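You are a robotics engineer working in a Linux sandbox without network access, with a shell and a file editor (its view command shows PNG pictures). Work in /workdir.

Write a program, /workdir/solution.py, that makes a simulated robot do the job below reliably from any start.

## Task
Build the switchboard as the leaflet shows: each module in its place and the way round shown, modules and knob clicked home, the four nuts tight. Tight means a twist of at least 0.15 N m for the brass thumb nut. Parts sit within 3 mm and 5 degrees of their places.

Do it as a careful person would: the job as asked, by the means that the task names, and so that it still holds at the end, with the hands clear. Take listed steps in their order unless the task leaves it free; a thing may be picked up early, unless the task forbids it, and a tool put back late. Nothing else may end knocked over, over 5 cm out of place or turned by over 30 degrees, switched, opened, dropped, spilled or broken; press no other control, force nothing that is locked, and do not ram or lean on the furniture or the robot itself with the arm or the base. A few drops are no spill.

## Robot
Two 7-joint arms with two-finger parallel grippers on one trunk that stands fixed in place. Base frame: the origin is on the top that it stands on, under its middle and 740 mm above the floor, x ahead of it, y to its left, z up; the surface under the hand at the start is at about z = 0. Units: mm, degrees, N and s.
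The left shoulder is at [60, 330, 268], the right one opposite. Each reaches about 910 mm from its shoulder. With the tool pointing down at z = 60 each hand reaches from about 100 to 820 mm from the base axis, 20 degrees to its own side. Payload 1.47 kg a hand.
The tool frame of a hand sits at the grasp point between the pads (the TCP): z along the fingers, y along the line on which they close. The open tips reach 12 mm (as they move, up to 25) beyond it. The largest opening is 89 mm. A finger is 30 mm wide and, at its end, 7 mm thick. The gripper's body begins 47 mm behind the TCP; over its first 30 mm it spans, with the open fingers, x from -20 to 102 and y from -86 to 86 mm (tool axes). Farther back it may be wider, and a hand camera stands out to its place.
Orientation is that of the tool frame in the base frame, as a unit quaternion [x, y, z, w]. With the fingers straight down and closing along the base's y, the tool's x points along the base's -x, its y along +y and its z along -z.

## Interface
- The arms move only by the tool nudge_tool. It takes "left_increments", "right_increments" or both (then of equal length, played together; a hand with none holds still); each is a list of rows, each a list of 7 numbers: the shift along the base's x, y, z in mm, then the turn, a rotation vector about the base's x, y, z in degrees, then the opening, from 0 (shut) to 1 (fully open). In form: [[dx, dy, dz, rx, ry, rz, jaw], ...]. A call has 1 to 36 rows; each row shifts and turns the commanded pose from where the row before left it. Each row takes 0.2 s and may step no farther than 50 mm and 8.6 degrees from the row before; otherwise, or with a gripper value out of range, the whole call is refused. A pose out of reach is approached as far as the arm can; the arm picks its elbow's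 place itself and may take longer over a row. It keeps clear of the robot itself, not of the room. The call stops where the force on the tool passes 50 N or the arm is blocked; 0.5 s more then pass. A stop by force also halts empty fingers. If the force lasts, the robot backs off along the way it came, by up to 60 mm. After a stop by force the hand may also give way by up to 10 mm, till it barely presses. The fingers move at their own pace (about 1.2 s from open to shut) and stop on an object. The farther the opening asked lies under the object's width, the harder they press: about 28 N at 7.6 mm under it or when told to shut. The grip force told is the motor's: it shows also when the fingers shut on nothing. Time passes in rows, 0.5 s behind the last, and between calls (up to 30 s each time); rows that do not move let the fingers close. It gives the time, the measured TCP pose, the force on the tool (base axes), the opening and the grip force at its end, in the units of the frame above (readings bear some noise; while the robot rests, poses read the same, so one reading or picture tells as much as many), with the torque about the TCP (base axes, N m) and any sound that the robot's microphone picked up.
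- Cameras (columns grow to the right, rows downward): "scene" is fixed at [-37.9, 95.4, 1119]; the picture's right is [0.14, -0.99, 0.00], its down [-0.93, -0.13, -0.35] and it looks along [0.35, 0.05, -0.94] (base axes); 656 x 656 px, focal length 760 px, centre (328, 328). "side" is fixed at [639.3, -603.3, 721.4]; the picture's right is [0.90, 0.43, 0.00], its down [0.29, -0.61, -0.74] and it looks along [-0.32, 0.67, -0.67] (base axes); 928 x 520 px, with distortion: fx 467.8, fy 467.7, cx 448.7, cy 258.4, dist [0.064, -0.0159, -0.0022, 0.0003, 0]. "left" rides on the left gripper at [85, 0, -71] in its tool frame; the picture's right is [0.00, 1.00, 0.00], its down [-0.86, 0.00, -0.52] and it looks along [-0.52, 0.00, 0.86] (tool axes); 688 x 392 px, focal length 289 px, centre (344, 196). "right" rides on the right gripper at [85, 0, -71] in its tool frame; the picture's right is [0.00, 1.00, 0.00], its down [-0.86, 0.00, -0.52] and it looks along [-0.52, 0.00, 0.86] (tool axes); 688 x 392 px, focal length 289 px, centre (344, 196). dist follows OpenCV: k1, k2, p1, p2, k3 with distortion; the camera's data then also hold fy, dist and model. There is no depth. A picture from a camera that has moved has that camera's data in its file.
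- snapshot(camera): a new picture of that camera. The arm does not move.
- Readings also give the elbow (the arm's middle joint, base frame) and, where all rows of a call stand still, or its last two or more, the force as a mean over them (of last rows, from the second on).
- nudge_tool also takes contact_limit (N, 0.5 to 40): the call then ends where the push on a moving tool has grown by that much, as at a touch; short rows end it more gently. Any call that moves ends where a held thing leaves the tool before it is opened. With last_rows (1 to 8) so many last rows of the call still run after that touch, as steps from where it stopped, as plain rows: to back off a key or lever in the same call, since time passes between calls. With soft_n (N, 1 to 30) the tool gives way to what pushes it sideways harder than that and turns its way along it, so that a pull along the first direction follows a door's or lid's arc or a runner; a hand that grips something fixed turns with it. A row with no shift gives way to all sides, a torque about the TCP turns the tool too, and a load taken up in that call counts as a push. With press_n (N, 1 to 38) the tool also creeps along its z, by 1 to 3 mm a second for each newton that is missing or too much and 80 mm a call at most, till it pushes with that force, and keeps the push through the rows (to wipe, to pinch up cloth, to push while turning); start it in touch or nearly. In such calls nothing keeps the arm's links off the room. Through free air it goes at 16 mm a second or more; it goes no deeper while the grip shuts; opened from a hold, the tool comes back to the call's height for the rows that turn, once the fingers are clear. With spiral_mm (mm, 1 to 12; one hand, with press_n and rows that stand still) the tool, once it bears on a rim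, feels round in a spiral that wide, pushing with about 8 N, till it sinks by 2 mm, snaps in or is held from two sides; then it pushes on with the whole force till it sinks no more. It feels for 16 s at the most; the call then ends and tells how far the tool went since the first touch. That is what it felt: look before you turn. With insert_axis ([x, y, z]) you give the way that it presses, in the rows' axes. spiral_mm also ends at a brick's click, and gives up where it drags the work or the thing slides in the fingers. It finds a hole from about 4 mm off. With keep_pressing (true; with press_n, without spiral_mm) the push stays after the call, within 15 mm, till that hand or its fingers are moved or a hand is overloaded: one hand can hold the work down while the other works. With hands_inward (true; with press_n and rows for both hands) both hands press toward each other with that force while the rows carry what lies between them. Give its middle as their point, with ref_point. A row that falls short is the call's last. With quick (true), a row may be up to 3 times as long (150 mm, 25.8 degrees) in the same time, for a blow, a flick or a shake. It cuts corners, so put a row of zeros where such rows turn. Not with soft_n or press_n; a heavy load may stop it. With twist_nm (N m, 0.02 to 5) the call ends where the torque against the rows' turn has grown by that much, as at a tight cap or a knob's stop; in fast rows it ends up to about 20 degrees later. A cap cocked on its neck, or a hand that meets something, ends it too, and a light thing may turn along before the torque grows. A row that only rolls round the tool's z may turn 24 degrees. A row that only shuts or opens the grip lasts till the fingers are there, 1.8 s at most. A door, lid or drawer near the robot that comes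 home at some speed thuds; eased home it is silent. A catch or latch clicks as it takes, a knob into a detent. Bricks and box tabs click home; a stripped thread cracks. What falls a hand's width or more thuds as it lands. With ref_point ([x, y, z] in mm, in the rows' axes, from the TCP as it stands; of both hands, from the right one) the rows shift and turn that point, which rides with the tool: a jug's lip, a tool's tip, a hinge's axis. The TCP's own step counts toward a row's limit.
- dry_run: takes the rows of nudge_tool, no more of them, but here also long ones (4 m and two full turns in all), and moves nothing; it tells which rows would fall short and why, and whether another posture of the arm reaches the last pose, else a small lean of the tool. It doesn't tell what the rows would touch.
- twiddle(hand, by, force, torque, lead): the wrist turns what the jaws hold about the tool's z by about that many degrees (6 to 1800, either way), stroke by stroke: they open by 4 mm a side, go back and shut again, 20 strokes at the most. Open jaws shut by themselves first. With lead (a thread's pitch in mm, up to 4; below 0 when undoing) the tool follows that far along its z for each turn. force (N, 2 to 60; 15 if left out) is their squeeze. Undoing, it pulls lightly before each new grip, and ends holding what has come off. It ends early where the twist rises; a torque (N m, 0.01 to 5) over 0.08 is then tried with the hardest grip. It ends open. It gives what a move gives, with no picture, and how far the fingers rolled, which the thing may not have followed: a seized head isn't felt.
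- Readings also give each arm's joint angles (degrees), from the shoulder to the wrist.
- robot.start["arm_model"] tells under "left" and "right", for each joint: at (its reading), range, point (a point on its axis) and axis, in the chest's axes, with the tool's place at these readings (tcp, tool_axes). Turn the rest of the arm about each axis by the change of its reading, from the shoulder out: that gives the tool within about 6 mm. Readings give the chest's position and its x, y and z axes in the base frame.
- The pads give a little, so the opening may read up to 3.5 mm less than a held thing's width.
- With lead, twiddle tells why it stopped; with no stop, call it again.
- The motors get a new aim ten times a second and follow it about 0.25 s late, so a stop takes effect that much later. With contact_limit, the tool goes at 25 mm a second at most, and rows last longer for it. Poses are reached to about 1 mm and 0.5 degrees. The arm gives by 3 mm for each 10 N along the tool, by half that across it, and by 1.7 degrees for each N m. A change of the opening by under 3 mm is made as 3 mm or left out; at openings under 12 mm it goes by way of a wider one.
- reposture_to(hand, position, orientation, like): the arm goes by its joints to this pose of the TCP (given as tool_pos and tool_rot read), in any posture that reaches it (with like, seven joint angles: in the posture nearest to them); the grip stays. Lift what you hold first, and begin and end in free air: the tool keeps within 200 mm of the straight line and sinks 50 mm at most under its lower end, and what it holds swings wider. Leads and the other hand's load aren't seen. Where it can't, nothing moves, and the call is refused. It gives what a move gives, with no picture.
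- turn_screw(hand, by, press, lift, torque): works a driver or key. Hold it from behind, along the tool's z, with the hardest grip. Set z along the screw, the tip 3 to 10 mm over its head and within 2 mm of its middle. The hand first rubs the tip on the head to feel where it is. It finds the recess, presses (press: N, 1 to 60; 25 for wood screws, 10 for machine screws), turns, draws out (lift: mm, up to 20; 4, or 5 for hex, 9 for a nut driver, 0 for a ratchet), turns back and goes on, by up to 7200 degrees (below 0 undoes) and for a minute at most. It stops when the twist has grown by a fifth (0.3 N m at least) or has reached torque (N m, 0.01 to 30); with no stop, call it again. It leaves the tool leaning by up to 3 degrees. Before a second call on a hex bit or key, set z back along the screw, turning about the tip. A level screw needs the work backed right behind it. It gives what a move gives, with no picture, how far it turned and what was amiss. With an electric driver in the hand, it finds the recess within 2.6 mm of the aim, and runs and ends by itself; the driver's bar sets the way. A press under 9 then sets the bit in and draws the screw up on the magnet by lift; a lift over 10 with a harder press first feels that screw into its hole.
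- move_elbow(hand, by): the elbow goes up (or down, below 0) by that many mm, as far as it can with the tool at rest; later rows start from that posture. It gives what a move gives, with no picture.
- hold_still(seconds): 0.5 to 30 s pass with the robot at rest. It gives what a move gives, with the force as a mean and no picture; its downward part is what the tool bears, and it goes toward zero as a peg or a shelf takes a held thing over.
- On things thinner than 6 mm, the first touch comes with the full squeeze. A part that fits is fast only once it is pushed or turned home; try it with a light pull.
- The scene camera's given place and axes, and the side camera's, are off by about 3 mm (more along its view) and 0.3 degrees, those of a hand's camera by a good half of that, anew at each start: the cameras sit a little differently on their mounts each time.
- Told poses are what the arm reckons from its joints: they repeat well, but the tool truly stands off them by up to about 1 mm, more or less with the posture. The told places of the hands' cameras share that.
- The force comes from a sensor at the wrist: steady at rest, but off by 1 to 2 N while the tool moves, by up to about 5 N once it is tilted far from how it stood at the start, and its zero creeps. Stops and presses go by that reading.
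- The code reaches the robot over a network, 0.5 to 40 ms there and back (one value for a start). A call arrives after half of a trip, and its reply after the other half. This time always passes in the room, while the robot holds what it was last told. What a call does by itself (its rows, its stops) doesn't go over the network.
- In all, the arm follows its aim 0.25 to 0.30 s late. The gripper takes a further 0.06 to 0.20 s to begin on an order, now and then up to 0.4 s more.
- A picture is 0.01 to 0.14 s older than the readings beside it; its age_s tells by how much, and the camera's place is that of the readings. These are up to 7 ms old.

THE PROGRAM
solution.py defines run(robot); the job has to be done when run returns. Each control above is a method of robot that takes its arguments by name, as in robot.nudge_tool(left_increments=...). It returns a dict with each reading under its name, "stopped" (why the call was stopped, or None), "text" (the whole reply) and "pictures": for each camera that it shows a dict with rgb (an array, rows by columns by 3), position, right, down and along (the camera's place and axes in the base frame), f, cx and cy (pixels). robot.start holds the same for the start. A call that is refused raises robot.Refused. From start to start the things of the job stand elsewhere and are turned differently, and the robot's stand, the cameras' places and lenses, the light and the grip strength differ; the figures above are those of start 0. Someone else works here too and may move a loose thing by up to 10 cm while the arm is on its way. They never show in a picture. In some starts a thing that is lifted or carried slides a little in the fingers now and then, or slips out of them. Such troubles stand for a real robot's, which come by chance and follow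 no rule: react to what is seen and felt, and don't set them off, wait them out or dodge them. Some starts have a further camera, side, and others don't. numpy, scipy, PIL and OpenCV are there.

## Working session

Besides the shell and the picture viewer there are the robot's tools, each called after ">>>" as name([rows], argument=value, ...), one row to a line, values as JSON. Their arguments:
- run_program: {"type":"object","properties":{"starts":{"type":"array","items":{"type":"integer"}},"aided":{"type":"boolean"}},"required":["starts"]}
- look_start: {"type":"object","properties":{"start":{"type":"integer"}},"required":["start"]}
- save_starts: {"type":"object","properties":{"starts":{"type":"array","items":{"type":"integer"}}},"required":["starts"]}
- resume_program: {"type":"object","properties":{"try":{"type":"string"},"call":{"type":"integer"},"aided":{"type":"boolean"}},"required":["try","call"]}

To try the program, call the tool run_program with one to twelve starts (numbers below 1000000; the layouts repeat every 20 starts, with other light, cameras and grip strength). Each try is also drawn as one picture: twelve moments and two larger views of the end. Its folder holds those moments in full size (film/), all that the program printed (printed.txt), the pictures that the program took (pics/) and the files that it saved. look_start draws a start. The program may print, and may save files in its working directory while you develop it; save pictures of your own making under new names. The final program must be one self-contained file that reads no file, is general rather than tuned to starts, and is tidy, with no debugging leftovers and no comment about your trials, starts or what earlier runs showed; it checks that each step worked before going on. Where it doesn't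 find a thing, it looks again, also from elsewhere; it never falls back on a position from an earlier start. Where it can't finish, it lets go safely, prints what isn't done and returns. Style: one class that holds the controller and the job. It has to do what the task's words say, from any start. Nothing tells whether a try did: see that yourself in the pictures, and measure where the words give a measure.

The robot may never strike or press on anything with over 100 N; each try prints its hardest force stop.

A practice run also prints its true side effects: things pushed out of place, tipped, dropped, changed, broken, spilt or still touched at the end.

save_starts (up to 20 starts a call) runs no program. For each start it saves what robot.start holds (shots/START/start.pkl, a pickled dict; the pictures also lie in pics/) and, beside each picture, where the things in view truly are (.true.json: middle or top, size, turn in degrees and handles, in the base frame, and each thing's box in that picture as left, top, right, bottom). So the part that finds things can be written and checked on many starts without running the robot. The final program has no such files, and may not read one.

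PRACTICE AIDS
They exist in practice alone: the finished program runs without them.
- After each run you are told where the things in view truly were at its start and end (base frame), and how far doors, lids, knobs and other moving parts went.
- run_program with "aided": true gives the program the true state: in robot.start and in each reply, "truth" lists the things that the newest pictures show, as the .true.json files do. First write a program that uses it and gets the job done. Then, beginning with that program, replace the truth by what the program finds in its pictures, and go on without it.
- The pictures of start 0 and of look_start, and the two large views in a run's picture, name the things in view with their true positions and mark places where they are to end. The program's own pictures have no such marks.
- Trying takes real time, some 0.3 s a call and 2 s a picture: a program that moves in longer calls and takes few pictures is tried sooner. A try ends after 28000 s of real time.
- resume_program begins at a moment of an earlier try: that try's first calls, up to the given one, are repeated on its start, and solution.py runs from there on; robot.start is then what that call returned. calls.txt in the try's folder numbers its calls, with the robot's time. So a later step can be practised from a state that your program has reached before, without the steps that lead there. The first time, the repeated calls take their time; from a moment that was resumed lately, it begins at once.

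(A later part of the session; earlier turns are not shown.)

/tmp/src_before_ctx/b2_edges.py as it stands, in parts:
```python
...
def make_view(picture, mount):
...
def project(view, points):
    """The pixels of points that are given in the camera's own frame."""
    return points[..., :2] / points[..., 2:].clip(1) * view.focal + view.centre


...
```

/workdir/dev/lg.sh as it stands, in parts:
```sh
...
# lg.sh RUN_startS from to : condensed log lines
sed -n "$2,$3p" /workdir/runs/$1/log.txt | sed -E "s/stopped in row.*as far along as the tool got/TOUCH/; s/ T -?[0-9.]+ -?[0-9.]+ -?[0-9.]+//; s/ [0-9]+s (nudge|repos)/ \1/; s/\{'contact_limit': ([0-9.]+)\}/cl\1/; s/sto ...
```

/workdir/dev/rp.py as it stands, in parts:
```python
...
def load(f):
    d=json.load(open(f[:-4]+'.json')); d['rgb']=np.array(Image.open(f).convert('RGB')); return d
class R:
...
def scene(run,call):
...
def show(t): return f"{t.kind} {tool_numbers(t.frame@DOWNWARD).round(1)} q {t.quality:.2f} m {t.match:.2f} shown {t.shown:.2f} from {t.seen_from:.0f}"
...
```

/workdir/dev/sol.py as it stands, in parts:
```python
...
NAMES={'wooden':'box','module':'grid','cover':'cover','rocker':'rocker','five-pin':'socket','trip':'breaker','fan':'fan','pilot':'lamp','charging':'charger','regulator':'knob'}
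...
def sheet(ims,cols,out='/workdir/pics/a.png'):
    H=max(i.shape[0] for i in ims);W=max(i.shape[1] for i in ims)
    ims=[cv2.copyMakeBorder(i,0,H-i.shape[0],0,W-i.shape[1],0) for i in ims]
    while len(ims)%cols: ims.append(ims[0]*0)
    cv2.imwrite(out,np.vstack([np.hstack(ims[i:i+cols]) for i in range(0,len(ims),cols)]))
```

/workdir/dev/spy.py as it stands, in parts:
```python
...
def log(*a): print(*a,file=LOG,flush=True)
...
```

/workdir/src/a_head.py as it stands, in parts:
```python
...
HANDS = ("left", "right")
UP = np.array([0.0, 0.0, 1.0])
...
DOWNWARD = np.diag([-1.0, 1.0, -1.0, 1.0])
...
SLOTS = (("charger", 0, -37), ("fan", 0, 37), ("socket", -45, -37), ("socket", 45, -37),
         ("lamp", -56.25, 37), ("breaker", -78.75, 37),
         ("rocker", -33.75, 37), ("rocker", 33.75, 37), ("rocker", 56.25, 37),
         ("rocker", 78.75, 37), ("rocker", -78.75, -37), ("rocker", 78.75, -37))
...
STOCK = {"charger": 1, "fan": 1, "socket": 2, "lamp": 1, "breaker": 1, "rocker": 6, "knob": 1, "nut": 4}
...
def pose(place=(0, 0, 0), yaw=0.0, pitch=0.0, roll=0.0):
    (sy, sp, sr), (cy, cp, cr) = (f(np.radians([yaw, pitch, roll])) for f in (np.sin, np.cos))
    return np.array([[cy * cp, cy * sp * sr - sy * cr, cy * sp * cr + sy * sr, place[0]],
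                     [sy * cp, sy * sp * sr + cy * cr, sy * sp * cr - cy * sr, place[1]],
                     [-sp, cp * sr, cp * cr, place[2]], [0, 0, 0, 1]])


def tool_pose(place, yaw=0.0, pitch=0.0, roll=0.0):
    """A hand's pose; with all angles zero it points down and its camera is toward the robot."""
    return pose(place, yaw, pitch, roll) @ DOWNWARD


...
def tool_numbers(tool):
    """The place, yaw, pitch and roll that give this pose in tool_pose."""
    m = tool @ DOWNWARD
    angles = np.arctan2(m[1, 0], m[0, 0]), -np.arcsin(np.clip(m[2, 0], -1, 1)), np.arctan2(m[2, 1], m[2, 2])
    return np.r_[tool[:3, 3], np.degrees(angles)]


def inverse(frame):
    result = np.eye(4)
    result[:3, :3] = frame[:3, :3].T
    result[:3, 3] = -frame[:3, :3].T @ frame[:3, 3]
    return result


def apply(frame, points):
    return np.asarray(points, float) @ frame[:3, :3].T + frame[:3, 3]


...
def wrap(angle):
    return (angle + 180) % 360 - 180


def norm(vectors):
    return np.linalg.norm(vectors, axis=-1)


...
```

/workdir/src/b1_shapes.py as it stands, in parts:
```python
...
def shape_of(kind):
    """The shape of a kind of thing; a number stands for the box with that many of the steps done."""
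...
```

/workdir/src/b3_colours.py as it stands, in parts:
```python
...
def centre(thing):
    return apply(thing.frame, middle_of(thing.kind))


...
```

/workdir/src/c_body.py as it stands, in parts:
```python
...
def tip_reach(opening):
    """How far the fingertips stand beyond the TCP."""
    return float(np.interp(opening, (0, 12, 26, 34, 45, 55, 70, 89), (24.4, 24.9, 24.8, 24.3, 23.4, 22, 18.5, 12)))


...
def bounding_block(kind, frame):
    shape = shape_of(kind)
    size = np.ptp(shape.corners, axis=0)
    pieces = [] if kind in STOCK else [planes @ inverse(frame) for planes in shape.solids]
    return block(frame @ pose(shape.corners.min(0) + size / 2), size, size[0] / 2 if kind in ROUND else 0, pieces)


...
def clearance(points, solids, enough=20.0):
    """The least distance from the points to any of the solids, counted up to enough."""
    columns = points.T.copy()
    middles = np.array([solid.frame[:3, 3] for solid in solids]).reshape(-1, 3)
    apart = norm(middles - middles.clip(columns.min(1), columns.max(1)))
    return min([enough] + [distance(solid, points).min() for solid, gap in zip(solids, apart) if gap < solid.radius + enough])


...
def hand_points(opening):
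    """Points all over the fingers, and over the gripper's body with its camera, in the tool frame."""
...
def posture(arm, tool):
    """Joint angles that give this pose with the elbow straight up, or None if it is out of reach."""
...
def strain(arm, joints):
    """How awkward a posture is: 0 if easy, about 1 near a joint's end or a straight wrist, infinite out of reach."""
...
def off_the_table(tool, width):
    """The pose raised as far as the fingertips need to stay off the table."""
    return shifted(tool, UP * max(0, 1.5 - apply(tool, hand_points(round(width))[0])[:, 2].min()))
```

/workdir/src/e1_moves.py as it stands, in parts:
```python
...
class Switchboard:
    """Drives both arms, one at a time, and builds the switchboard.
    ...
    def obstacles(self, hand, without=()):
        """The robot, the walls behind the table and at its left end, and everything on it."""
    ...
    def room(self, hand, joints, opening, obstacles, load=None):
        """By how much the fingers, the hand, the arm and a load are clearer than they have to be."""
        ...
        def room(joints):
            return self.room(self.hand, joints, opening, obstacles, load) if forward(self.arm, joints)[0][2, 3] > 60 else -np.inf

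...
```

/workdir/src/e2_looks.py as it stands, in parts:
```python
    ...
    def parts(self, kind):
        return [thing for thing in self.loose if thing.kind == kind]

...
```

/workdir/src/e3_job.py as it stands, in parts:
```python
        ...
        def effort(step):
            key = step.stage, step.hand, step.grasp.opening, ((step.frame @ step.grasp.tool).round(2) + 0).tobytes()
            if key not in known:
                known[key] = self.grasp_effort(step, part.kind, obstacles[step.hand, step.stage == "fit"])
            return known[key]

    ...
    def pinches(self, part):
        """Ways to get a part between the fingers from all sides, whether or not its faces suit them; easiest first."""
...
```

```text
truly, at the end (base frame, mm): wooden back box middle [306.0, 167.0, 33.0], turned -114.0 degrees; module grid middle [307.0, 168.0, 43.0], turned 66.0 degrees; cover plate middle [235.0, -115.0, 17.0], turned -114.0 degrees; rocker switch module middle [308.0, 81.0, 44.0], turned 66.0 degrees; five-pin socket module middle [359.0, 193.0, 42.0], turned 66.0 degrees; trip breaker module middle [240.0, 111.0, 46.0], turned 66.0 degrees; rocker switch module middle [287.0, 214.0, 44.0], turned 66.0 degrees; five-pin socket module middle [322.0, 111.0, 42.0], turned 66.0 degrees; rocker switch module middle [305.0, 255.0, 44.0], turned 66.0 degrees; rocker switch module middle [187.0, 232.0, 11.0], turned -134.0 degrees; fan regulator module middle [273.0, 183.0, 47.0], turned 66.0 degrees; pilot lamp module middle [250.0, 131.0, 44.0], turned -114.0 degrees; rocker switch module middle [259.0, 152.0, 44.0], turned 66.0 degrees; charging socket module middle [340.0, 152.0, 42.0], turned 66.0 degrees; rocker switch module middle [296.0, 234.0, 44.0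], turned 66.0 degrees; regulator knob middle [429.0, 369.0, 8.0], turned -71.0 degrees
Trying again: the fingers didn't close on the rocker.
Trying again: the charger slipped out of the fingers.
Trying again: let fan fall.
Trying again: the socket slipped out of the fingers.
Trying again: there is no room to take the breaker.
Trying again: let rocker fall.
Trying again: there is no way to take the rocker to its place.
Trying again: there is no way to take the rocker to its place.
Trying again: there is no way to take the rocker to its place.
Trying again: there is no way to take the rocker to its place.
Trying again: there is no way to take the rocker to its place.
Trying again: there is no way to take the rocker to its place.
Trying again: there is no way to take the rocker to its place.
Trying again: there is no way to take the rocker to its place.
Trying again: there is no way to take the rocker to its place.
Trying again: there is no way to take the rocker to its place.
Trying again: there is no way to take the rocker to its place.
Trying again: there is no way to take the rocker to its place.
Trying again: there is no way to take the rocker to its place.
Trying again: there is no way to take the rocker to its place.
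Trying again: there is no way to take the rocker to its place.
Trying again: there is no way to take the rocker to its place.
Trying again: there is no way to take the rocker to its place.
Trying again: there is no way to take the rocker to its place.
Trying again: there is no way to take the rocker to its place.
Trying again: there is no way to take the rocker to its place.
Trying again: there is no way to take the rocker to its place.
Trying again: there is no way to take the rocker to its place.
Trying again: there is no way to take the rocker to its place.
Trying again: there is no way to take the rocker to its place.
Not done: the rocker and the parts after it aren't fitted.

start 58: the program ran to its end; ended at 1101 s after 684 calls; force stops 1, the hardest at 50 N; side effects: none; picture: runs/031_start58/film.png
truly, at the start (base frame, mm): wooden back box middle [238.0, 245.0, 33.0], turned -89.0 degrees; module grid middle [238.0, 538.0, 17.0], turned -98.0 degrees; cover plate middle [278.0, -125.0, 17.0], turned -100.0 degrees; rocker switch module middle [484.0, 126.0, 11.0], turned 127.0 degrees; five-pin socket module middle [466.0, 470.0, 14.0], turned -136.0 degrees; trip breaker module middle [565.0, 461.0, 11.0], turned -86.0 degrees; rocker switch module middle [478.0, 725.0, 11.0], turned 40.0 degrees; five-pin socket module middle [414.0, 612.0, 14.0], turned 67.0 degrees; rocker switch module middle [388.0, 710.0, 11.0], turned -42.0 degrees; rocker switch module middle [423.0, -44.0, 11.0], turned -3.0 degrees; fan regulator module middle [433.0, 298.0, 19.0], turned 32.0 degrees; pilot lamp module middle [460.0, -279.0, 11.0], turned -60.0 degrees; rocker switch module middle [486.0, -16.0, 11.0], turned 90.0 degrees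; charging socket module middle [460.0, -186.0, 14.0], turned -28.0 degrees; rocker switch module middle [574.0, -125.0, 11.0], turned 34.0 degrees; regulator knob middle [364.0, 258.0, 8.0], turned -5.0 degrees
truly, at the end (base frame, mm): wooden back box middle [300.0, 216.0, 33.0], turned -116.0 degrees; module grid middle [299.0, 217.0, 43.0], turned -116.0 degrees; cover plate middle [278.0, -125.0, 17.0], turned -100.0 degrees; rocker switch module middle [484.0, 126.0, 11.0], turned 127.0 degrees; five-pin socket module middle [286.0, 274.0, 42.0], turned -116.0 degrees; trip breaker module middle [367.0, 271.0, 46.0], turned -116.0 degrees; rocker switch module middle [478.0, 725.0, 11.0], turned 40.0 degrees; five-pin socket module middle [246.0, 193.0, 42.0], turned -116.0 degrees; rocker switch module middle [388.0, 710.0, 11.0], turned -42.0 degrees; rocker switch module middle [423.0, -44.0, 11.0], turned -3.0 degrees; fan regulator module middle [332.0, 200.0, 47.0], turned 64.0 degrees; pilot lamp module middle [357.0, 251.0, 44.0], turned 63.0 degrees; rocker switch module middle [486.0, -16.0, 11.0], turned 90.0 degrees; charging socket module middle [264.0, 234.0, 53.0], turned -116.0 degrees; rocker switch module middle [345.0, 236.0, 63.0], turned -118.0 degrees; regulator knob middle [480.0, 213.0, 8.0], turned -180.0 degrees
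Trying again: the fan lies otherwise than it seemed.
Trying again: the fan slipped out of the fingers.
Trying again: the charger slipped out of the fingers.
Trying again: the charger didn't go home.
Trying again: the charger didn't go home.
Trying again: the place for the charger is taken.
Trying again: the charger wasn't seen where it lay.
Trying again: let fan fall.
Trying again: the socket slipped out of the fingers.
Trying again: the breaker slipped out of the fingers.
Trying again: let rocker fall.
```

```bash
cd /workdir; cd runs; grep -h INSERTED 031_start*/log.txt | awk '{a[$2]++; if($4=="True") b[$2]++} END{for(k=0;k<15;k++) print k,a[k]+0,b[k]+0}' | tr '\n' ';'; echo; grep -n "passed its limit" 031_start*/log.txt | sed -E 's/stopped.*limit at/STOP/; s/\(the readings.*measured one//' | cut -c1-220
```

```text
0 12 0;1 11 0;2 12 0;3 12 0;4 10 0;5 11 9;6 11 8;7 10 0;8 10 10;9 11 6;10 9 7;11 7 6;12 6 5;13 3 0;14 2 0;
031_start41/log.txt:588:  #390 634s nudge l 388.3 170.9 97.7 40.5 0.3 14.1 F -0.2 -3.1 5.1 T 0.01 -0.02 0.00 w 0.0 g 23.4  STOP 54 N   
031_start43/log.txt:330:  #237 374s nudge l 231.7 -27.2 99.5 166.2 0.1 0.2 F -0.4 -0.8 1.1 T 0.08 -0.03 0.02 w 9.1 g 0.1 {'contact_limit': 3} STOP 50 N   
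031_start44/log.txt:864:  #609 976s nudge r 230.2 -7.1 99.5 96.5 -1.1 -9.8 F -1.3 0.6 3.8 T -0.02 0.02 0.03 w 0.0 g 22.0  STOP 50 N   
031_start52/log.txt:1025:  #744 1228s nudge r 288.7 244.7 92.0 -122.4 -0.6 0.2 F -0.3 -1.0 -3.8 T 0.06 0.00 0.02 w 6.1 g 0.4  STOP 319 N   
031_start58/log.txt:293:  #212 330s nudge r 270.2 230.1 95.4 -116.7 0.1 -0.1 F -0.6 0.1 2.1 T -0.02 0.00 0.02 w 0.0 g 0.1  STOP 50 N   
```

```bash
cd /workdir/runs; cat > ../dev/lg.sh <<'EOF'
#!/bin/bash
# lg.sh RUN_startS from to : condensed log lines
sed -n "$2,$3p" /workdir/runs/$1/log.txt | sed -E "s/stopped in row.*as far along as the tool got/TOUCH/; s/ T -?[0-9.]+ -?[0-9.]+ -?[0-9.]+//; s/ [0-9]+s (nudge|repos)/ \1/; s/\{'contact_limit': ([0-9.]+)\}/cl\1/; s/stopped.*limit at/STOP/; s/\(the readings.*measured one//" | grep -v -E "^    (nut|cover|grid) at" | cut -c1-${4:-170}
EOF
chmod +x ../dev/lg.sh; n=$(grep -n "limit at 319" 031_start52/log.txt | cut -d: -f1); ../dev/lg.sh 031_start52 $((n-16)) $((n+4))
```

```text
  #728 nudge r 285.2 248.2 94.8 -122.3 1.1 -0.1 F -1.2 -2.5 26.0 w 0.0 g 20.2    
  #729 nudge r 285.2 248.2 94.8 -122.4 1.2 -0.1 F -1.4 -2.6 28.9 w 0.0 g 20.1    
  #730 nudge r 285.2 248.2 94.8 -122.4 1.2 -0.1 F -1.9 -4.8 31.3 w 0.0 g 20.1    
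  #731 nudge r 285.2 248.2 94.8 -122.2 1.4 -0.2 F -2.2 -3.0 33.7 w 0.0 g 20.6    
  #732 nudge r 285.1 248.2 94.8 -122.4 1.5 -0.1 F -1.1 -3.3 33.4 w 0.0 g 21.1    
  #733 nudge r 285.1 248.1 94.8 -122.2 1.5 -0.2 F -0.4 -1.3 32.0 w 0.0 g 20.2    
  #734 nudge r 285.1 248.1 94.8 -122.4 1.5 -0.2 F -2.4 -5.5 40.5 w 0.0 g 20.6    
  #735 nudge r 285.1 248.1 94.9 -122.2 1.7 -0.2 F -1.2 -1.8 36.7 w 0.0 g 21.1    
  #736 nudge r 285.0 248.1 94.8 -122.4 1.7 -0.2 F -2.2 -3.4 40.0 w 0.0 g 20.3    
  #737 nudge r 285.0 248.0 94.9 -122.2 2.0 -0.2 F -0.8 -2.0 41.1 w 0.0 g 20.5    
  #738 nudge r 284.9 248.0 94.9 -122.3 2.0 -0.2 F -1.7 -3.5 43.9 w 0.0 g 20.0    
  #739 nudge r 285.2 248.1 96.2 -122.4 -0.0 -0.2 F -0.1 0.2 0.9 w 0.0 g 20.6    
  #740 nudge r 285.6 247.6 120.2 -122.4 0.1 -0.1 F -0.3 -0.1 0.4 w 0.0 g 20.0    
  #741 nudge r 285.1 247.8 120.1 -122.3 -0.0 -0.2 F -0.3 -0.5 0.2 w 0.0 g 20.1    
  #742 nudge r 288.7 246.4 102.6 -122.3 -0.0 -0.2 F 0.0 -0.5 0.5 w 0.0 g 20.4    
  #743 nudge r 288.8 247.1 97.4 -122.3 0.1 -0.1 F -0.3 0.4 1.0 w 0.0 g 20.2 cl3 TOUCH  
  #744 nudge r 288.7 244.7 92.0 -122.4 -0.6 0.2 F -0.3 -1.0 -3.8 w 6.1 g 0.4  STOP 319 N   
  #745 nudge r 290.7 249.9 99.8 -122.4 0.9 -0.2 F -0.3 -0.4 0.4 w 0.0 g 21.4    
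  #746 nudge r 290.6 249.9 97.1 -122.4 0.9 -0.2 F -0.5 -0.6 0.0 w 0.0 g 22.7    
  #747 nudge r 290.4 249.8 96.1 -122.4 0.9 -0.2 F -0.2 -0.6 -0.2 w 0.0 g 22.1    
  #748 nudge r 290.5 249.8 94.7 -122.4 0.9 -0.2 F -0.2 -0.2 0.3 w 0.0 g 22.6    
```

```bash
cd /workdir/runs; n=$(grep -n "LET FALL" 031_start43/log.txt | head -1| cut -d: -f1); ../dev/lg.sh 031_start43 $((n)) $((n+50)) 150 | grep -v -E "^    (rocker|lamp|breaker|knob)"; cat > ../dev/t39.py <<'EOF'
"""crops of the board from looks: RUN_startS:call ..."""
import sys; A=sys.argv[1:]; sys.argv=['x']
from rp import *
ims=[]
for a in A:
    run,call,*at=a.split(':'); s,pic=scene(run if '_' in run else '031_start'+run,int(call)); v=make_view(pic,s.arm.mount)
    c=np.array([float(x) for x in at[0].split(',')]) if at else s.board.frame[:3,3]+UP*46
    p=project(v,apply(inverse(v.camera),c[None]))[0].astype(int); r=60 if at else 135
    im=(255*(pic['rgb'][:,:,::-1]/255.)**0.7).astype(np.uint8); im=cv2.copyMakeBorder(im,400,400,400,400,0); p=p.clip(-200,800)+400
    im=cv2.resize(im[p[1]-r:p[1]+r,p[0]-r:p[0]+r],(400,400),interpolation=cv2.INTER_CUBIC); cv2.putText(im,a[:12],(4,16),0,0.55,(0,255,255),1); ims.append(im)
sheet(ims,3 if len(ims)>4 else 2)
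EOF
```

```text
LET FALL socket 8 after 172
SETBACK RuntimeError('let socket fall')
STEP 4 socket after call 172 cpu 45
  #173 repos l 280.0 56.3 115.2 59.9 31.1 -0.0 F 0.3 -1.3 0.3 w 58.0 g 0.0    
  #174 snapshot
  #175 repos l 314.7 -74.9 115.0 -30.2 31.2 -0.0 F -0.6 -0.3 -0.6 w 58.0 g 0.0    
  #176 snapshot
  DROPPED IN
  #177 nudge l 314.8 -74.9 115.5 -30.1 31.1 0.0 F -0.6 -0.1 -0.5 w 58.0 g 0.0    
  #178 repos l 231.5 -27.1 122.8 166.2 0.1 0.1 F -0.3 -0.2 -0.5 w 58.0 g 0.0    
  #179 nudge l 231.4 -26.7 146.8 166.2 0.1 0.2 F -0.6 -0.8 -0.3 w 58.0 g 0.0    
  #180 nudge l 231.4 -26.8 146.7 166.2 0.1 0.2 F -0.4 -0.4 -0.3 w 0.0 g 22.3    
  #181 nudge l 231.5 -27.0 99.4 166.2 0.0 0.1 F -0.6 -0.3 -0.3 w 0.0 g 22.4    
  #182 nudge l 231.7 -27.2 98.9 166.2 0.1 0.1 F -0.6 -0.5 0.5 w 0.0 g 22.3 cl3 TOUCH  
SETBACK RuntimeError("the part isn't felt in its place")
  #183 nudge l 231.7 -26.8 135.2 166.2 0.1 0.2 F -0.2 -0.4 -0.3 w 0.0 g 22.7    
STEP 4 socket after call 183 cpu 47
  #184 repos l 256.7 65.7 115.4 75.1 31.0 0.2 F 0.1 -1.2 0.2 w 0.0 g 23.0    
  #185 snapshot
  #186 repos l 323.9 -51.6 115.6 -15.3 31.1 -0.2 F -0.7 -0.4 -0.4 w 0.0 g 22.8    
  #187 snapshot
  DROPPED IN
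  #188 nudge l 323.9 -51.6 115.5 -15.1 31.1 -0.1 F -0.7 -0.4 -0.1 w 57.6 g 0.1    
  #189 repos l 231.9 -27.1 122.4 166.6 -0.0 0.0 F -0.6 -0.3 -0.4 w 57.6 g 0.1    
  #190 nudge l 231.4 -26.6 146.8 166.4 -0.0 0.0 F -0.3 -0.5 -0.3 w 57.6 g 0.1    
  #191 nudge l 231.4 -26.8 146.9 166.4 -0.0 0.0 F -0.9 -0.5 -0.5 w 0.0 g 22.1    
  #192 nudge l 231.5 -26.9 99.0 166.4 -0.1 -0.1 F -0.6 -0.2 -0.2 w 0.0 g 22.3    
  #193 nudge l 231.8 -27.3 98.7 166.4 -0.0 0.0 F -0.4 -0.7 0.8 w 0.0 g 22.0 cl3 TOUCH  
SETBACK RuntimeError("the part isn't felt in its place")
  #194 nudge l 231.5 -26.4 135.1 166.4 -0.0 0.0 F -0.5 -0.6 -0.7 w 0.0 g 22.5    
STEP 4 socket after call 194 cpu 49
  #195 repos l 298.9 41.2 115.2 45.0 31.1 -0.0 F -0.1 -1.1 0.3 w 0.0 g 22.1    
  #196 snapshot
  #197 repos l 300.0 -95.2 116.0 -45.1 31.1 -0.1 F -0.7 0.1 -1.0 w 0.0 g 22.6    
  #198 snapshot
  DROPPED IN
  #199 nudge l 299.8 -95.0 115.7 -44.9 31.1 -0.1 F -0.7 0.2 -0.6 w 57.6 g 0.1    
  #200 repos l 231.4 -27.1 122.5 166.4 -0.1 0.0 F -0.5 -0.5 -0.3 w 57.6 g 0.1    
  #201 nudge l 231.5 -27.0 147.3 166.3 0.0 0.1 F -0.5 -0.4 -0.1 w 57.6 g 0.1    
  #202 nudge l 231.5 -27.1 147.1 166.3 -0.1 0.1 F -0.4 -0.5 -0.4 w 0.0 g 22.8    
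  #203 nudge l 231.3 -26.7 99.8 166.3 -0.1 0.0 F -0.9 -0.2 -0.3 w 0.0 g 22.6    
  #204 nudge l 231.4 -27.0 98.7 166.3 -0.1 0.0 F -0.5 -0.5 0.5 w 0.0 g 22.6 cl3 TOUCH  
SETBACK RuntimeError("the part isn't felt in its place")
  #205 nudge l 231.6 -26.8 135.4 166.3 0.0 0.1 F -0.6 -0.6 -0.7 w 0.0 g 23.3    
STEP 4 socket after call 205 cpu 49
  #206 repos l 280.2 56.2 115.7 59.9 31.2 0.0 F 0.2 -1.2 0.3 w 0.0 g 22.2    
  #207 snapshot
  #208 repos l 314.7 -74.5 115.2 -30.1 31.2 0.0 F -0.8 0.1 -1.0 w 0.0 g 22.5    
  #209 snapshot
  DROPPED IN
  #210 nudge l 315.2 -74.8 115.1 -30.0 31.1 -0.0 F -0.8 0.0 -0.8 w 57.6 g 0.1    
```

```bash
cd /workdir/dev; cat > t40.py <<'EOF'
"""true state of the things near the board at each look_round, in the board's frame: RUN_startS [from call]"""
import sys; A=sys.argv[1:]; sys.argv=['x']
from sol import *
for a in A:
    run,*fr=a.split(':'); tr=pickle.load(open(f'/workdir/runs/031_start{run}/truths.pkl','rb')); last=None; print('==',run)
    for n,things in tr.items():
        if fr and not int(fr[0])<=n<=int(fr[1] if len(fr)>1 else 9999): continue
        g=[t for t in things if t['name'].startswith('module')]
        if not g: continue
        G=pose((*g[0]['centre'][:2],0),g[0]['yaw']); out=[]
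        for t in things:
            k=NAMES[t['name'].split()[0]]; p=apply(inverse(G),t['centre'])
            if k in STOCK and abs(p[0])<175 and abs(p[1])<135:
                home=any(kk==k and abs(x-p[0])<2 and abs(y-p[1])<2 for kk,x,y in SLOTS) and p[2]<48 and t['tilt']<4
                if not home: out.append(f"{k} {p.round().astype(int).tolist()} yaw {wrap(t['yaw']-g[0]['yaw']):.0f} tilt {t['tilt']}")
        o='; '.join(out)+(f" GRID z {g[0]['centre'][2]} tilt {g[0]['tilt']}" if g[0]['tilt'] else '')
        if o!=last: print(n,o)
        last=o
EOF
python t40.py 41 42 43 44 45 46 48 49 51 52 56 58 | cut -c1-170
```

```text
== 41
225 socket [96, 3, 60] yaw -1 tilt 0
366 rocker [-34, 38, 54] yaw 0 tilt 25
399 rocker [-34, 39, 54] yaw 0 tilt 25
767 rocker [-27, 118, 11] yaw 29 tilt 83; rocker [-55, -50, 72] yaw 12 tilt 0
== 42
166 socket [-50, -36, 61] yaw 16 tilt 88
200 socket [-47, -35, 60] yaw 15 tilt 85
508 rocker [79, -36, 55] yaw 0 tilt 27
596 rocker [79, -39, 54] yaw 0 tilt 25
== 43
174 rocker [-170, -61, 11] yaw -22 tilt 83; socket [50, -38, 58] yaw -2 tilt 19; rocker [-169, 89, 11] yaw -161 tilt 83
185 rocker [-170, -61, 11] yaw -22 tilt 83; socket [49, -37, 53] yaw 0 tilt 28; rocker [-169, 89, 11] yaw -161 tilt 83
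339 rocker [-171, -61, 11] yaw -22 tilt 83; socket [48, -37, 53] yaw 0 tilt 28; rocker [-170, 88, 11] yaw -161 tilt 83
== 44
177 socket [44, -39, 57] yaw 85 tilt 79
220 socket [43, -37, 57] yaw 84 tilt 78
265 
516 rocker [56, 38, 54] yaw -1 tilt 26
571 rocker [56, 39, 54] yaw 0 tilt 25
632 rocker [56, 38, 54] yaw 0 tilt 25
== 45
155 fan [-1, 36, 63] yaw -10 tilt 38
157 fan [2, 37, 64] yaw 5 tilt 19
167 fan [3, 37, 63] yaw 4 tilt 12
386 rocker [62, 35, 57] yaw 11 tilt 83
626 rocker [-168, -35, 16] yaw -28 tilt 0
730 knob [33, -7, 59] yaw -180 tilt 90
== 46
149 fan [0, 37, 57] yaw 0 tilt 27
160 fan [0, 41, 56] yaw 0 tilt 25
170 fan [0, 40, 56] yaw 0 tilt 25
468 rocker [69, 8, 60] yaw -90 tilt 74
626 rocker [-86, -34, 62] yaw -1 tilt 0
730 knob [-31, 1, 54] yaw -133 tilt 180
== 48
203 socket [45, -38, 52] yaw 0 tilt 26
271 socket [45, -36, 52] yaw 0 tilt 25
339 socket [44, -36, 52] yaw 0 tilt 25
586 socket [46, -36, 52] yaw 0 tilt 25; rocker [83, 69, 62] yaw -1 tilt 0
712 socket [44, -36, 52] yaw 0 tilt 25; rocker [-83, -12, 62] yaw -23 tilt 0
804 socket [44, -37, 52] yaw 0 tilt 25
831 socket [44, -36, 52] yaw 0 tilt 25
858 socket [46, -36, 52] yaw 0 tilt 25
893 socket [46, -36, 52] yaw 0 tilt 25; knob [17, 3, 59] yaw 175 tilt 87
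925 socket [46, -36, 52] yaw 0 tilt 25; knob [16, 3, 59] yaw -175 tilt 90
955 socket [46, -36, 52] yaw 0 tilt 25; knob [-30, -97, 14] yaw -43 tilt 125
== 49
169 socket [52, -59, 60] yaw 72 tilt 180
340 rocker [51, 16, 57] yaw 16 tilt 83
540 rocker [-109, -37, 57] yaw -15 tilt 83
582 
684 knob [11, -2, 59] yaw -39 tilt 87
== 51
153 socket [-39, -36, 57] yaw 82 tilt 77
373 rocker [-15, 44, 72] yaw 2 tilt 0
631 rocker [106, -37, 57] yaw 14 tilt 83
710 knob [-17, 97, 13] yaw -167 tilt 87
== 52
127 fan [0, 36, 58] yaw -180 tilt 28
139 fan [0, 40, 56] yaw -180 tilt 25
432 rocker [56, 37, 54] yaw 0 tilt 26
521 rocker [56, 36, 54] yaw -180 tilt 25
570 rocker [54, 38, 59] yaw 1 tilt 23
582 rocker [55, 37, 59] yaw 2 tilt 22
706 rocker [-78, -37, 54] yaw 0 tilt 27
790 breaker [-79, 36, 48] yaw 0 tilt 2; rocker [-111, -47, 62] yaw 89 tilt 0
888 breaker [-79, 36, 48] yaw 1 tilt 2; knob [23, 1, 59] yaw 21 tilt 87
918 breaker [-79, 36, 48] yaw 1 tilt 2
967 breaker [-79, 36, 48] yaw 1 tilt 2; knob [0, 37, 64] yaw 116 tilt 0
== 56
120 breaker [174, 85, 11] yaw 41 tilt 83
162 breaker [174, 85, 11] yaw 41 tilt 83; fan [-20, 31, 65] yaw -8 tilt 0
242 breaker [174, 85, 11] yaw 41 tilt 83
429 rocker [16, 131, 11] yaw 159 tilt 83
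645 rocker [21, 132, 11] yaw 158 tilt 83
== 58
113 charger [0, -38, 53] yaw 0 tilt 18
200 charger [0, -38, 53] yaw 0 tilt 16
290 charger [-1, -38, 53] yaw 0 tilt 15
322 charger [0, -38, 53] yaw 0 tilt 17
421 fan [5, 56, 65] yaw 178 tilt 0; charger [0, -39, 53] yaw 0 tilt 16
432 fan [10, 59, 65] yaw -172 tilt 0; charger [0, -39, 53] yaw 0 tilt 16
500 socket [-45, 35, 63] yaw 23 tilt 21; charger [0, -38, 53] yaw 0 tilt 18
506 socket [-39, 48, 65] yaw 69 tilt 23; charger [0, -38, 53] yaw 0 tilt 17
582 charger [0, -38, 53] yaw 0 tilt 17
648 charger [0, -39, 53] yaw 0 tilt 17; rocker [-37, 33, 63] yaw -2 tilt 45
```

```bash
cd /workdir/runs; for s in 44:2 41:2 42:2; do r=031_start${s%:*}; n=$(grep -n "LET FALL" $r/log.txt | sed -n "${s#*:}p" | cut -d: -f1); echo "== $r"; ../dev/lg.sh $r $n $((n+230)) 135 | grep -E -A1 "FALLEN" --no-group-separator > /tmp/f; ../dev/lg.sh $r $n $((n+230)) 135 | awk '/FALLEN/{getline; print "FALLEN",$0; next} /SETBACK|DROPPED|  move|inspect|LET/{print} /g 2[0-9]/&&prev~/cl6/{print} {prev=$0}' | head -26; done
```

```text
== 031_start44
LET FALL rocker 8 after 514
SETBACK RuntimeError('let rocker fall')
  DROPPED IN
SETBACK RuntimeError("the part isn't felt in its place")
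  inspect rocker 240 3 124
FALLEN     rocker at 239.1 -3.3 51.0 97.8 -7.1 -22.2 q 0.33 m 0.78 from 178 err 2.4 -1.0 11.7 yaw -0.2 tilt 25
  move left cost 1.63 fit from 222 -3 93 98 -7 -22 to 232 3 72 98 -0 0
SETBACK RuntimeError("the rocker wasn't seen where it lay")
  inspect rocker 233 -6 66
FALLEN     rocker at 235.6 -3.0 45.4 -80.6 -0.1 8.7 q 0.35 m 0.70 from 185 err 2.2 1.6 7.2 yaw -178.6 tilt 25
  move right cost 1.48 fit from 230 -12 89 -81 -0 9 to 232 3 72 98 -0 0
  #602 nudge r 230.3 -5.4 99.0 -80.3 0.3 9.4 F 0.3 -0.3 0.4 w 0.0 g 21.0  stopped in row 1 (right hand): the held thing left the tool; 
SETBACK RuntimeError("the fingers didn't close on the rocker")
  move right cost 2.22 fit from 228 -10 89 100 0 -9 to 232 3 72 -82 -0 0
  #609 nudge r 230.2 -7.1 99.5 96.5 -1.1 -9.8 F -1.3 0.6 3.8 w 0.0 g 22.0  STOP 50 N   
SETBACK RuntimeError("the fingers didn't close on the rocker")
  move left cost 2.24 fit from 226 -11 89 97 0 -9 to 232 3 72 -82 -0 0
  #617 nudge l 228.3 -12.4 94.6 97.2 0.1 -8.5 F 1.8 3.1 11.2 w 19.0 g 27.9    
SETBACK RuntimeError("the fingers didn't close on the rocker")
  move right cost 2.75 fit from 227 -11 89 -83 -0 9 to 232 3 72 98 -0 0
  #625 nudge r 223.9 -5.3 98.0 -78.8 0.4 9.3 F 1.3 0.5 13.8 w 0.0 g 23.2    
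SETBACK RuntimeError("the fingers didn't close on the rocker")
  move left cost 2.90 fit from 222 -9 89 101 0 -9 to 232 3 72 -82 -0 0
SETBACK RuntimeError("the rocker wasn't seen where it lay")
  inspect rocker 225 -1 61
  inspect rocker 200 -88 0
== 031_start41
LET FALL rocker 8 after 364
SETBACK RuntimeError('let rocker fall')
  inspect rocker 374 186 124
FALLEN     rocker at 378.4 176.4 41.9 -138.6 -0.5 -13.8 q 0.43 m 0.64 from 189 err 1.0 -3.4 3.4 yaw -2.6 tilt 25
  move left cost 1.38 fit from 386 169 85 -139 -1 -14 to 378 177 72 -136 -0 0
  #383 nudge l 386.1 172.4 91.2 -132.3 -0.6 -14.1 F -11.1 7.4 20.2 w 30.0 g 26.1    
SETBACK RuntimeError("the fingers didn't close on the rocker")
  move left cost 1.38 fit from 387 171 85 48 1 14 to 378 177 72 44 -0 0
  #390 nudge l 388.3 170.9 97.7 40.5 0.3 14.1 F -0.2 -3.1 5.1 w 0.0 g 23.4  STOP 54 N   
SETBACK RuntimeError("the fingers didn't close on the rocker")
  move right cost 1.48 fit from 387 168 85 -140 -1 -14 to 378 177 72 -136 -0 0
SETBACK RuntimeError("the rocker wasn't seen where it lay")
  inspect rocker 383 173 57
FALLEN     rocker at 383.5 173.9 40.7 -138.0 0.1 -24.5 q 0.56 m 0.66 from 189 err -0.1 -1.0 1.2 yaw -0.0 tilt 25
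  #416 nudge l 420.3 690.1 29.7 -165.1 -0.1 0.1 F 0.1 -0.5 0.5 w 32.0 g 27.8    
  #428 nudge l 420.0 597.5 29.8 -119.9 0.2 -0.0 F -0.3 -0.1 0.1 w 32.0 g 27.1    
  #453 nudge l 546.0 -159.5 30.2 164.9 -0.0 -0.2 F -0.2 0.0 0.1 w 32.4 g 27.7    
SETBACK RuntimeError("the rocker couldn't be pinched")
  inspect rocker 500 275 11
  inspect rocker 600 215 0
  inspect rocker 400 215 0
FALLEN     rocker at 383.6 174.1 40.3 -137.9 0.1 -24.6 q 0.60 m 0.65 from 192 err 0.0 -0.9 0.9 yaw 0.1 tilt 25
  #487 nudge l 384.8 690.7 30.9 14.8 0.1 0.0 F -0.2 -0.1 0.3 w 32.4 g 28.5    
  #499 nudge l 456.0 598.2 30.8 -119.9 -0.0 0.0 F -0.1 -0.1 0.4 w 32.4 g 28.1    
  #512 nudge l 579.9 -49.3 30.8 105.0 0.1 0.2 F -0.6 -0.1 0.5 w 32.4 g 27.8    
SETBACK RuntimeError('the rocker slipped out of the fingers')
== 031_start42
LET FALL rocker 65 after 506
SETBACK RuntimeError('let rocker fall')
  inspect rocker 360 239 124
FALLEN     rocker at 358.0 228.3 40.7 54.9 -0.3 26.7 q 0.63 m 0.82 from 190 err -0.1 -0.9 -0.0 yaw -0.1 tilt 27
  move left cost 3.14 put from 425 493 30 93 -24 0 to 475 609 31 -30 60 0
  #521 nudge l 423.0 492.5 29.6 93.1 -23.8 -0.1 F 0.6 -0.4 1.7 w 44.8 g 27.6    
  move left cost 1.86 fit from 467 614 44 -30 -0 0 to 296 254 72 55 -0 0
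  #537 nudge l 467.1 613.3 44.4 -29.8 0.1 0.1 F 0.9 -0.3 1.0 w 44.8 g 27.4    
  move left cost 3.25 put from 420 447 30 -47 -24 0 to 475 609 31 -30 60 0
  #558 nudge l 420.2 445.2 29.4 -46.7 -23.8 -0.2 F 0.8 0.0 -0.3 w 44.8 g 27.4    
  move left cost 1.79 fit from 467 614 44 -30 -0 0 to 309 273 72 55 -0 0
  #572 nudge l 466.5 613.6 45.3 -30.0 -0.1 0.0 F 0.9 -0.1 2.1 w 44.8 g 27.2    
  move left cost 3.35 put from 517 155 30 30 24 -0 to 474 147 30 -120 24 -0
  #593 nudge l 517.2 154.9 29.6 30.3 23.7 -0.0 F 1.0 -0.2 2.4 w 44.8 g 27.0    
SETBACK RuntimeError('the rocker slipped out of the fingers')
  inspect rocker 518 155 110
  inspect rocker 600 215 0
  inspect rocker 400 215 0
  inspect rocker 600 -19 0
  inspect rocker 400 -19 0
  inspect rocker 600 448 0
  inspect rocker 400 448 0
```

```bash
cd /workdir/dev; python - <<'EOF'
import pickle
for s,c in ((44,516),(41,366),(42,596),(43,174),(58,113),(48,203)):
    print(s,[k for k in pickle.load(open(f'/workdir/runs/031_start{s}/truths.pkl','rb')) if c<=k<c+14])
EOF
python t39.py 44:516 41:366 42:596 43:174 58:113 48:203
```

```text
44 [516, 518]
41 [366, 369, 371, 373, 375, 378]
42 [596, 598, 600, 602, 604, 606, 608]
43 [174, 176, 185, 187]
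58 [113, 115]
48 [203, 205]
```

View /workdir/pics/a.png

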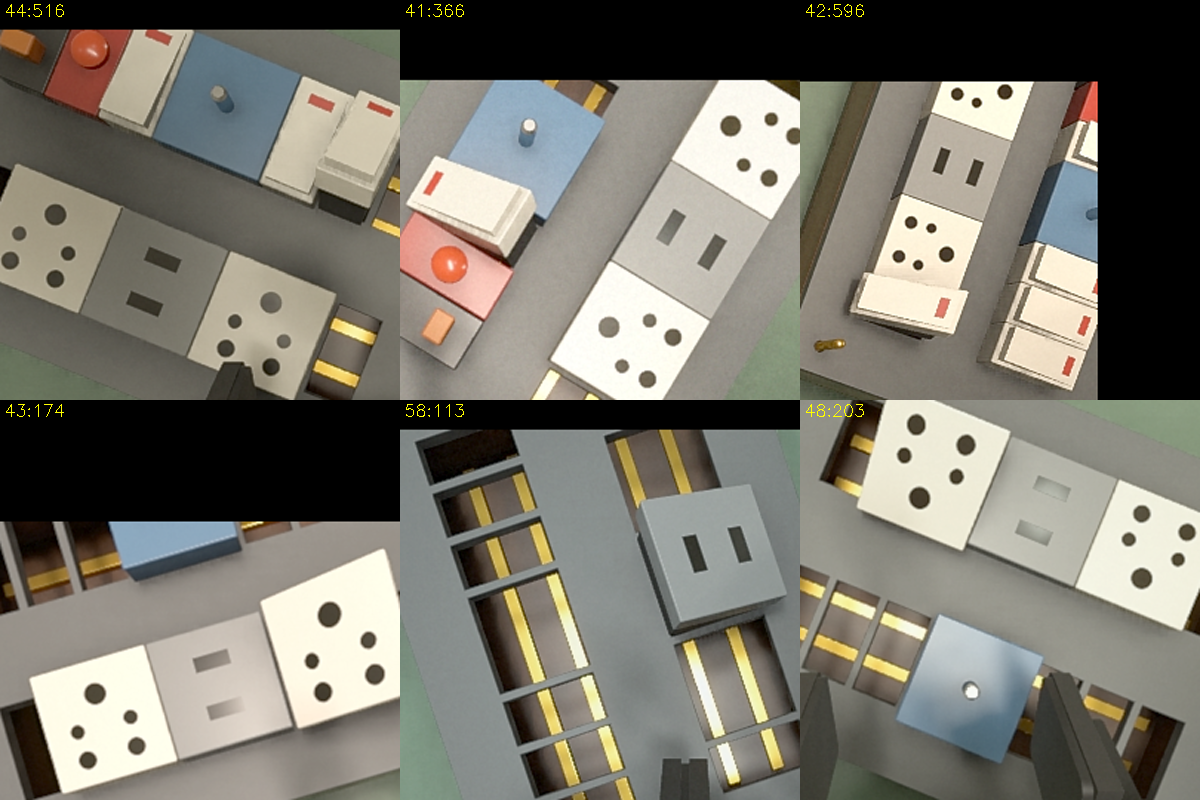

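```bash
cd /workdir/dev; cat > t41.py <<'EOF'
import sys; A=sys.argv[1:]; sys.argv=['x']
from rp import *
def last_state(run):
    n=max(int(g.split('_')[-1][:-4]) for g in glob.glob(f'/workdir/runs/{run}/state_*.pkl'))
    s=Switchboard.__new__(Switchboard); s.robot=R(); vars(s).update(pickle.load(open(f'/workdir/runs/{run}/state_{n}.pkl','rb'))); s.arm=s.arms[s.hand]; s.failures=[]; return s
if __name__=='__main__':
  for a in A:
    s=last_state('031_start'+a); kind=s.to_do[0][0]; print('==',a,kind,show(s.board))
    for p in s.parts(kind):
        print(show(p),'fallen' if p is s.fallen else '', 'in board',apply(inverse(s.board.frame),centre(p)).round(),'feet',[round(norm(centre(p)-a.foot)) for a in s.arms.values()])
        if kind in STOCK:
            t=time.time(); P=s.pinches(p); print(' pinches',len(P),round(time.time()-t),[(q.hand,tool_numbers(q.tool).round(),q.opening) for q in P[:2]])
            for what,drop in (('board',[s.board]),):
                b=s.board; s.board=Record(kind=0,frame=pose((600,0,0))); print('  without board',len(s.pinches(p))); s.board=b
    print([tool_numbers(f@DOWNWARD).round() for f in s.stands])
EOF
python t41.py 48 51 56 52 2>&1 | cut -c1-250; n=$(grep -n "cover wasn't seen" ../runs/031_start52/log.txt | cut -d: -f1); sed -n "$((n-6)),$((n+14))p" ../runs/031_start52/log.txt | cut -c1-140
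```

```text
== 48 knob 13 [269.2  78.5   0.  -52.3  -0.    0. ] q 0.46 m 0.86 shown 0.57 from 205
knob [170.1  44.9   6.1  91.4 -13.1  28. ] q 0.31 m 0.89 shown 1.00 from 224 fallen in board [-31. -97.  13.] feet [309, 391]
 pinches 0 3 []
  without board 380
[array([ 248.,  456.,   14., -103.,   -0.,    0.]), array([ 313., -209.,   14.,   97.,   -0.,    0.])]
== 51 knob 13 [331.6 191.5   0.   80.1  -0.    0. ] q 0.57 m 0.86 shown 0.60 from 205
knob [235.4 194.7   5.9  78.8 -31.3   6.6] q 0.29 m 0.82 shown 1.00 from 223 fallen in board [-17.  94.  13.] feet [225, 550]
 pinches 0 2 []
  without board 370
[array([263., 503.,  14., -84.,  -0.,   0.]), array([284., -84.,  14.,  98.,  -0.,   0.])]
== 56 rocker 12 [303.1 163.3   0.   68.   -0.    0. ] q 0.61 m 0.76 shown 0.69 from 261
rocker [ 176.   222.2    9.  -134.4  -83.7    0. ] q 0.73 m 0.84 shown 1.00 from 282  in board [ 22. 134.  11.] feet [160, 578]
 pinches 0 2 []
  without board 64
[array([215., 529.,  14., -82.,  -0.,   0.]), array([ 236., -117.,   14.,   66.,   -0.,    0.])]
== 52 cover 14 [ 279.   199.2    0.  -120.9   -0.     0. ] q 0.51 m 0.83 shown 0.47 from 178
cover [ 200.4 -220.3   14.3  128.8    4.8    1.6] q 0.95 m 0.96 shown 0.70 from 209 fallen in board [400. 148.  14.] feet [568, 179]
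[array([249., 545.,  14., -98.,  -0.,   0.]), array([ 235., -125.,   14.,  111.,   -0.,    0.])]
STEP 14 cover after call 961 cpu 176
  move left cost 1.63 fit from 229 -98 39 111 -0 0 to 294 224 71 59 -0 0
  #962 1596s repos r 297.0 -409.0 450.0 161.8 -0.1 -0.1 F 0.0 -0.7 -0.2 T 0.06 -0.02 0.01 w 0.0 g 21.7    
  #963 1596s nudge l 209.8 529.9 450.2 -126.9 -0.1 -0.1 F 0.1 -0.4 0.1 T 0.06 0.01 -0.01 w 43.5 g 0.1    
  #964 1600s repos l 228.5 -98.6 119.1 110.6 -0.3 0.2 F 0.2 -0.6 -0.1 T 0.09 0.02 -0.02 w 43.5 g 0.2    
  #965 snapshot
SETBACK RuntimeError("the cover wasn't seen where it lay")
STEP 14 cover after call 965 cpu 177
  inspect cover 239 -125 14
  #966 1604s repos l 264.1 -32.6 175.1 74.9 31.2 -0.2 F 0.0 -0.6 0.2 T 0.12 -0.03 -0.04 w 43.5 g 0.0    
  #967 snapshot
    rocker at 228.4 -136.2 0.0 38.6 -0.0 0.0 q 0.31 m 0.89 from 294 err -41.6 -248.2 -29.0 yaw 159.6 tilt 2
  #968 1611s repos l 332.8 -150.4 175.6 -14.9 31.3 -0.2 F 0.0 -0.5 -0.2 T 0.06 0.00 -0.04 w 43.5 g 0.1    
  #969 snapshot
    nut at 448.3 124.6 0.0 -18.9 -0.0 0.0 q 0.84 m 0.69 from 416 no truth
    nut at 503.0 34.1 0.0 -152.3 -0.0 0.0 q 0.84 m 0.69 from 390 no truth
    gone rocker 228.4 -136.2 0.0
  #970 1619s repos l 209.9 530.0 450.2 -126.9 0.0 0.3 F 0.3 -0.6 -0.2 T 0.08 0.02 -0.01 w 43.5 g 0.0    
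  #971 1623s repos r 225.5 -127.7 115.5 75.1 31.1 0.1 F 0.2 -0.2 -0.4 T -0.04 0.02 0.00 w 0.0 g 22.0    
  #972 snapshot
  #973 1632s repos r 248.5 -304.2 115.5 -60.1 31.1 -0.0 F 0.4 -0.2 0.5 T -0.04 0.03 0.04 w 0.0 g 22.1    
```

```bash
cd /workdir/runs/031_start52; ls film | tail -3; ls pics | sort -n | tail -3; python - <<'EOF'
import cv2,glob,os,numpy as np
f=sorted(glob.glob('pics/*.png'),key=lambda f:int(os.path.basename(f).split('_')[0]))[-2:]
cv2.imwrite('/workdir/pics/a.png',np.hstack([cv2.imread(x) for x in f]))
EOF
```

```text
09_1159s.png
10_1354s.png
11_1642s.png
1035_right.png
1037_right.json
1037_right.png
```

View /workdir/pics/a.png

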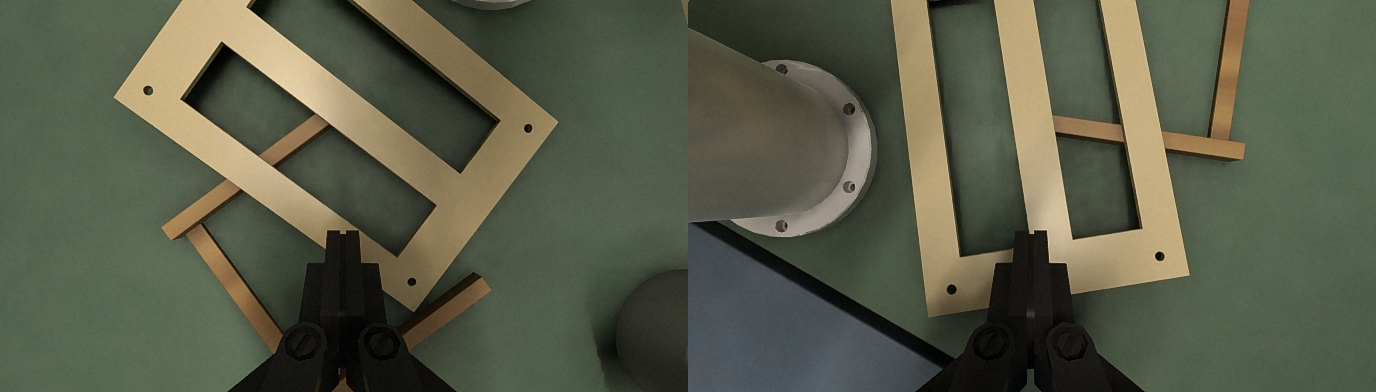

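```bash
cd /workdir/dev; cat > t42.py <<'EOF'
import sys; sys.argv=['x']
from t41 import *
for a in ('48','51','56'):
    s=last_state('031_start'+a); part=s.parts(s.to_do[0][0])[0]; points=apply(part.frame, shape_of(part.kind).corners) - centre(part); res=[]
    for hand in HANDS:
        ob=s.obstacles(hand,[part]); arm=s.arms[hand]; B=[bounding_block(s.board.kind,s.board.frame)]
        for yaw, lean, aside in product(range(0, 360, 15), (0, -15, -30, 30), (0, -12, 12)):
            tips = tool_pose(centre(part) - UP * 4, yaw, lean); across = points @ tips[:3, 1]; opening = round(np.ptp(across)) + 8
            tool = off_the_table(tips @ pose((aside, across.min() + np.ptp(across) / 2, -tip_reach(opening))), opening)
            j=posture(arm,tool)
            if strain(arm,j)<np.inf:
                f,b=(apply(tool,p) for p in hand_points(opening))
                res.append((round(s.room(hand,j,opening,ob),1),hand,yaw,lean,aside,round(clearance(f,B),1),round(clearance(b,B),1),s.effort(hand,tool,opening,ob)))
    print(a); [print('  ',r) for r in sorted(res,reverse=True)[:5]]
EOF
python t42.py
```

```text
48
   (np.float64(-0.0), 'right', 225, 0, -12, np.float64(4.9), np.float64(7.0), inf)
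   (np.float64(-0.0), 'right', 210, 0, -12, np.float64(4.6), np.float64(7.0), inf)
   (np.float64(-0.1), 'left', 225, 0, -12, np.float64(4.9), np.float64(7.0), inf)
   (np.float64(-0.1), 'left', 210, 0, -12, np.float64(4.6), np.float64(7.0), inf)
   (np.float64(-0.6), 'right', 45, 0, 12, np.float64(4.9), np.float64(7.0), inf)
51
   (np.float64(-0.1), 'right', 345, 0, 12, np.float64(3.6), np.float64(6.7), inf)
   (np.float64(-0.1), 'right', 165, 0, -12, np.float64(3.6), np.float64(6.7), inf)
   (np.float64(-1.4), 'right', 180, 0, -12, np.float64(1.1), np.float64(6.7), inf)
   (np.float64(-1.4), 'right', 0, 0, 12, np.float64(1.1), np.float64(6.7), inf)
   (np.float64(-5.7), 'left', 165, -15, -12, np.float64(-3.3), np.float64(5.0), inf)
56
   (np.float64(4.8), 'right', 345, 30, 12, np.float64(16.1), np.float64(11.8), inf)
   (np.float64(1.8), 'right', 120, -15, -12, np.float64(14.0), np.float64(8.8), inf)
   (np.float64(0.8), 'right', 315, 30, 12, np.float64(10.0), np.float64(7.8), inf)
   (np.float64(0.7), 'right', 330, 30, 12, np.float64(15.7), np.float64(7.7), inf)
   (np.float64(-0.0), 'right', 165, -15, -12, 20.0, np.float64(7.0), inf)
```

```bash
cd /workdir/dev; for r in 45 41; do n=$(grep -n "LET FALL" ../runs/031_start$r/log.txt | tail -1 | cut -d: -f1); sed -n "$n,\$p" ../runs/031_start$r/log.txt | grep -E "inspect|snapshot|LET" | head -9 | tr '\n' ' '; echo; done
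```

```text
LET FALL knob 40 after 728   #730 snapshot   #733 snapshot   inspect knob 312 210 110   #735 snapshot   #737 snapshot   inspect knob 400 215 0   #739 snapshot   #741 snapshot 
LET FALL rocker 20 after 765   #767 snapshot   #770 snapshot   inspect rocker 353 255 124   #772 snapshot   #774 snapshot   inspect rocker 400 215 0   #776 snapshot   #778 snapshot 
```

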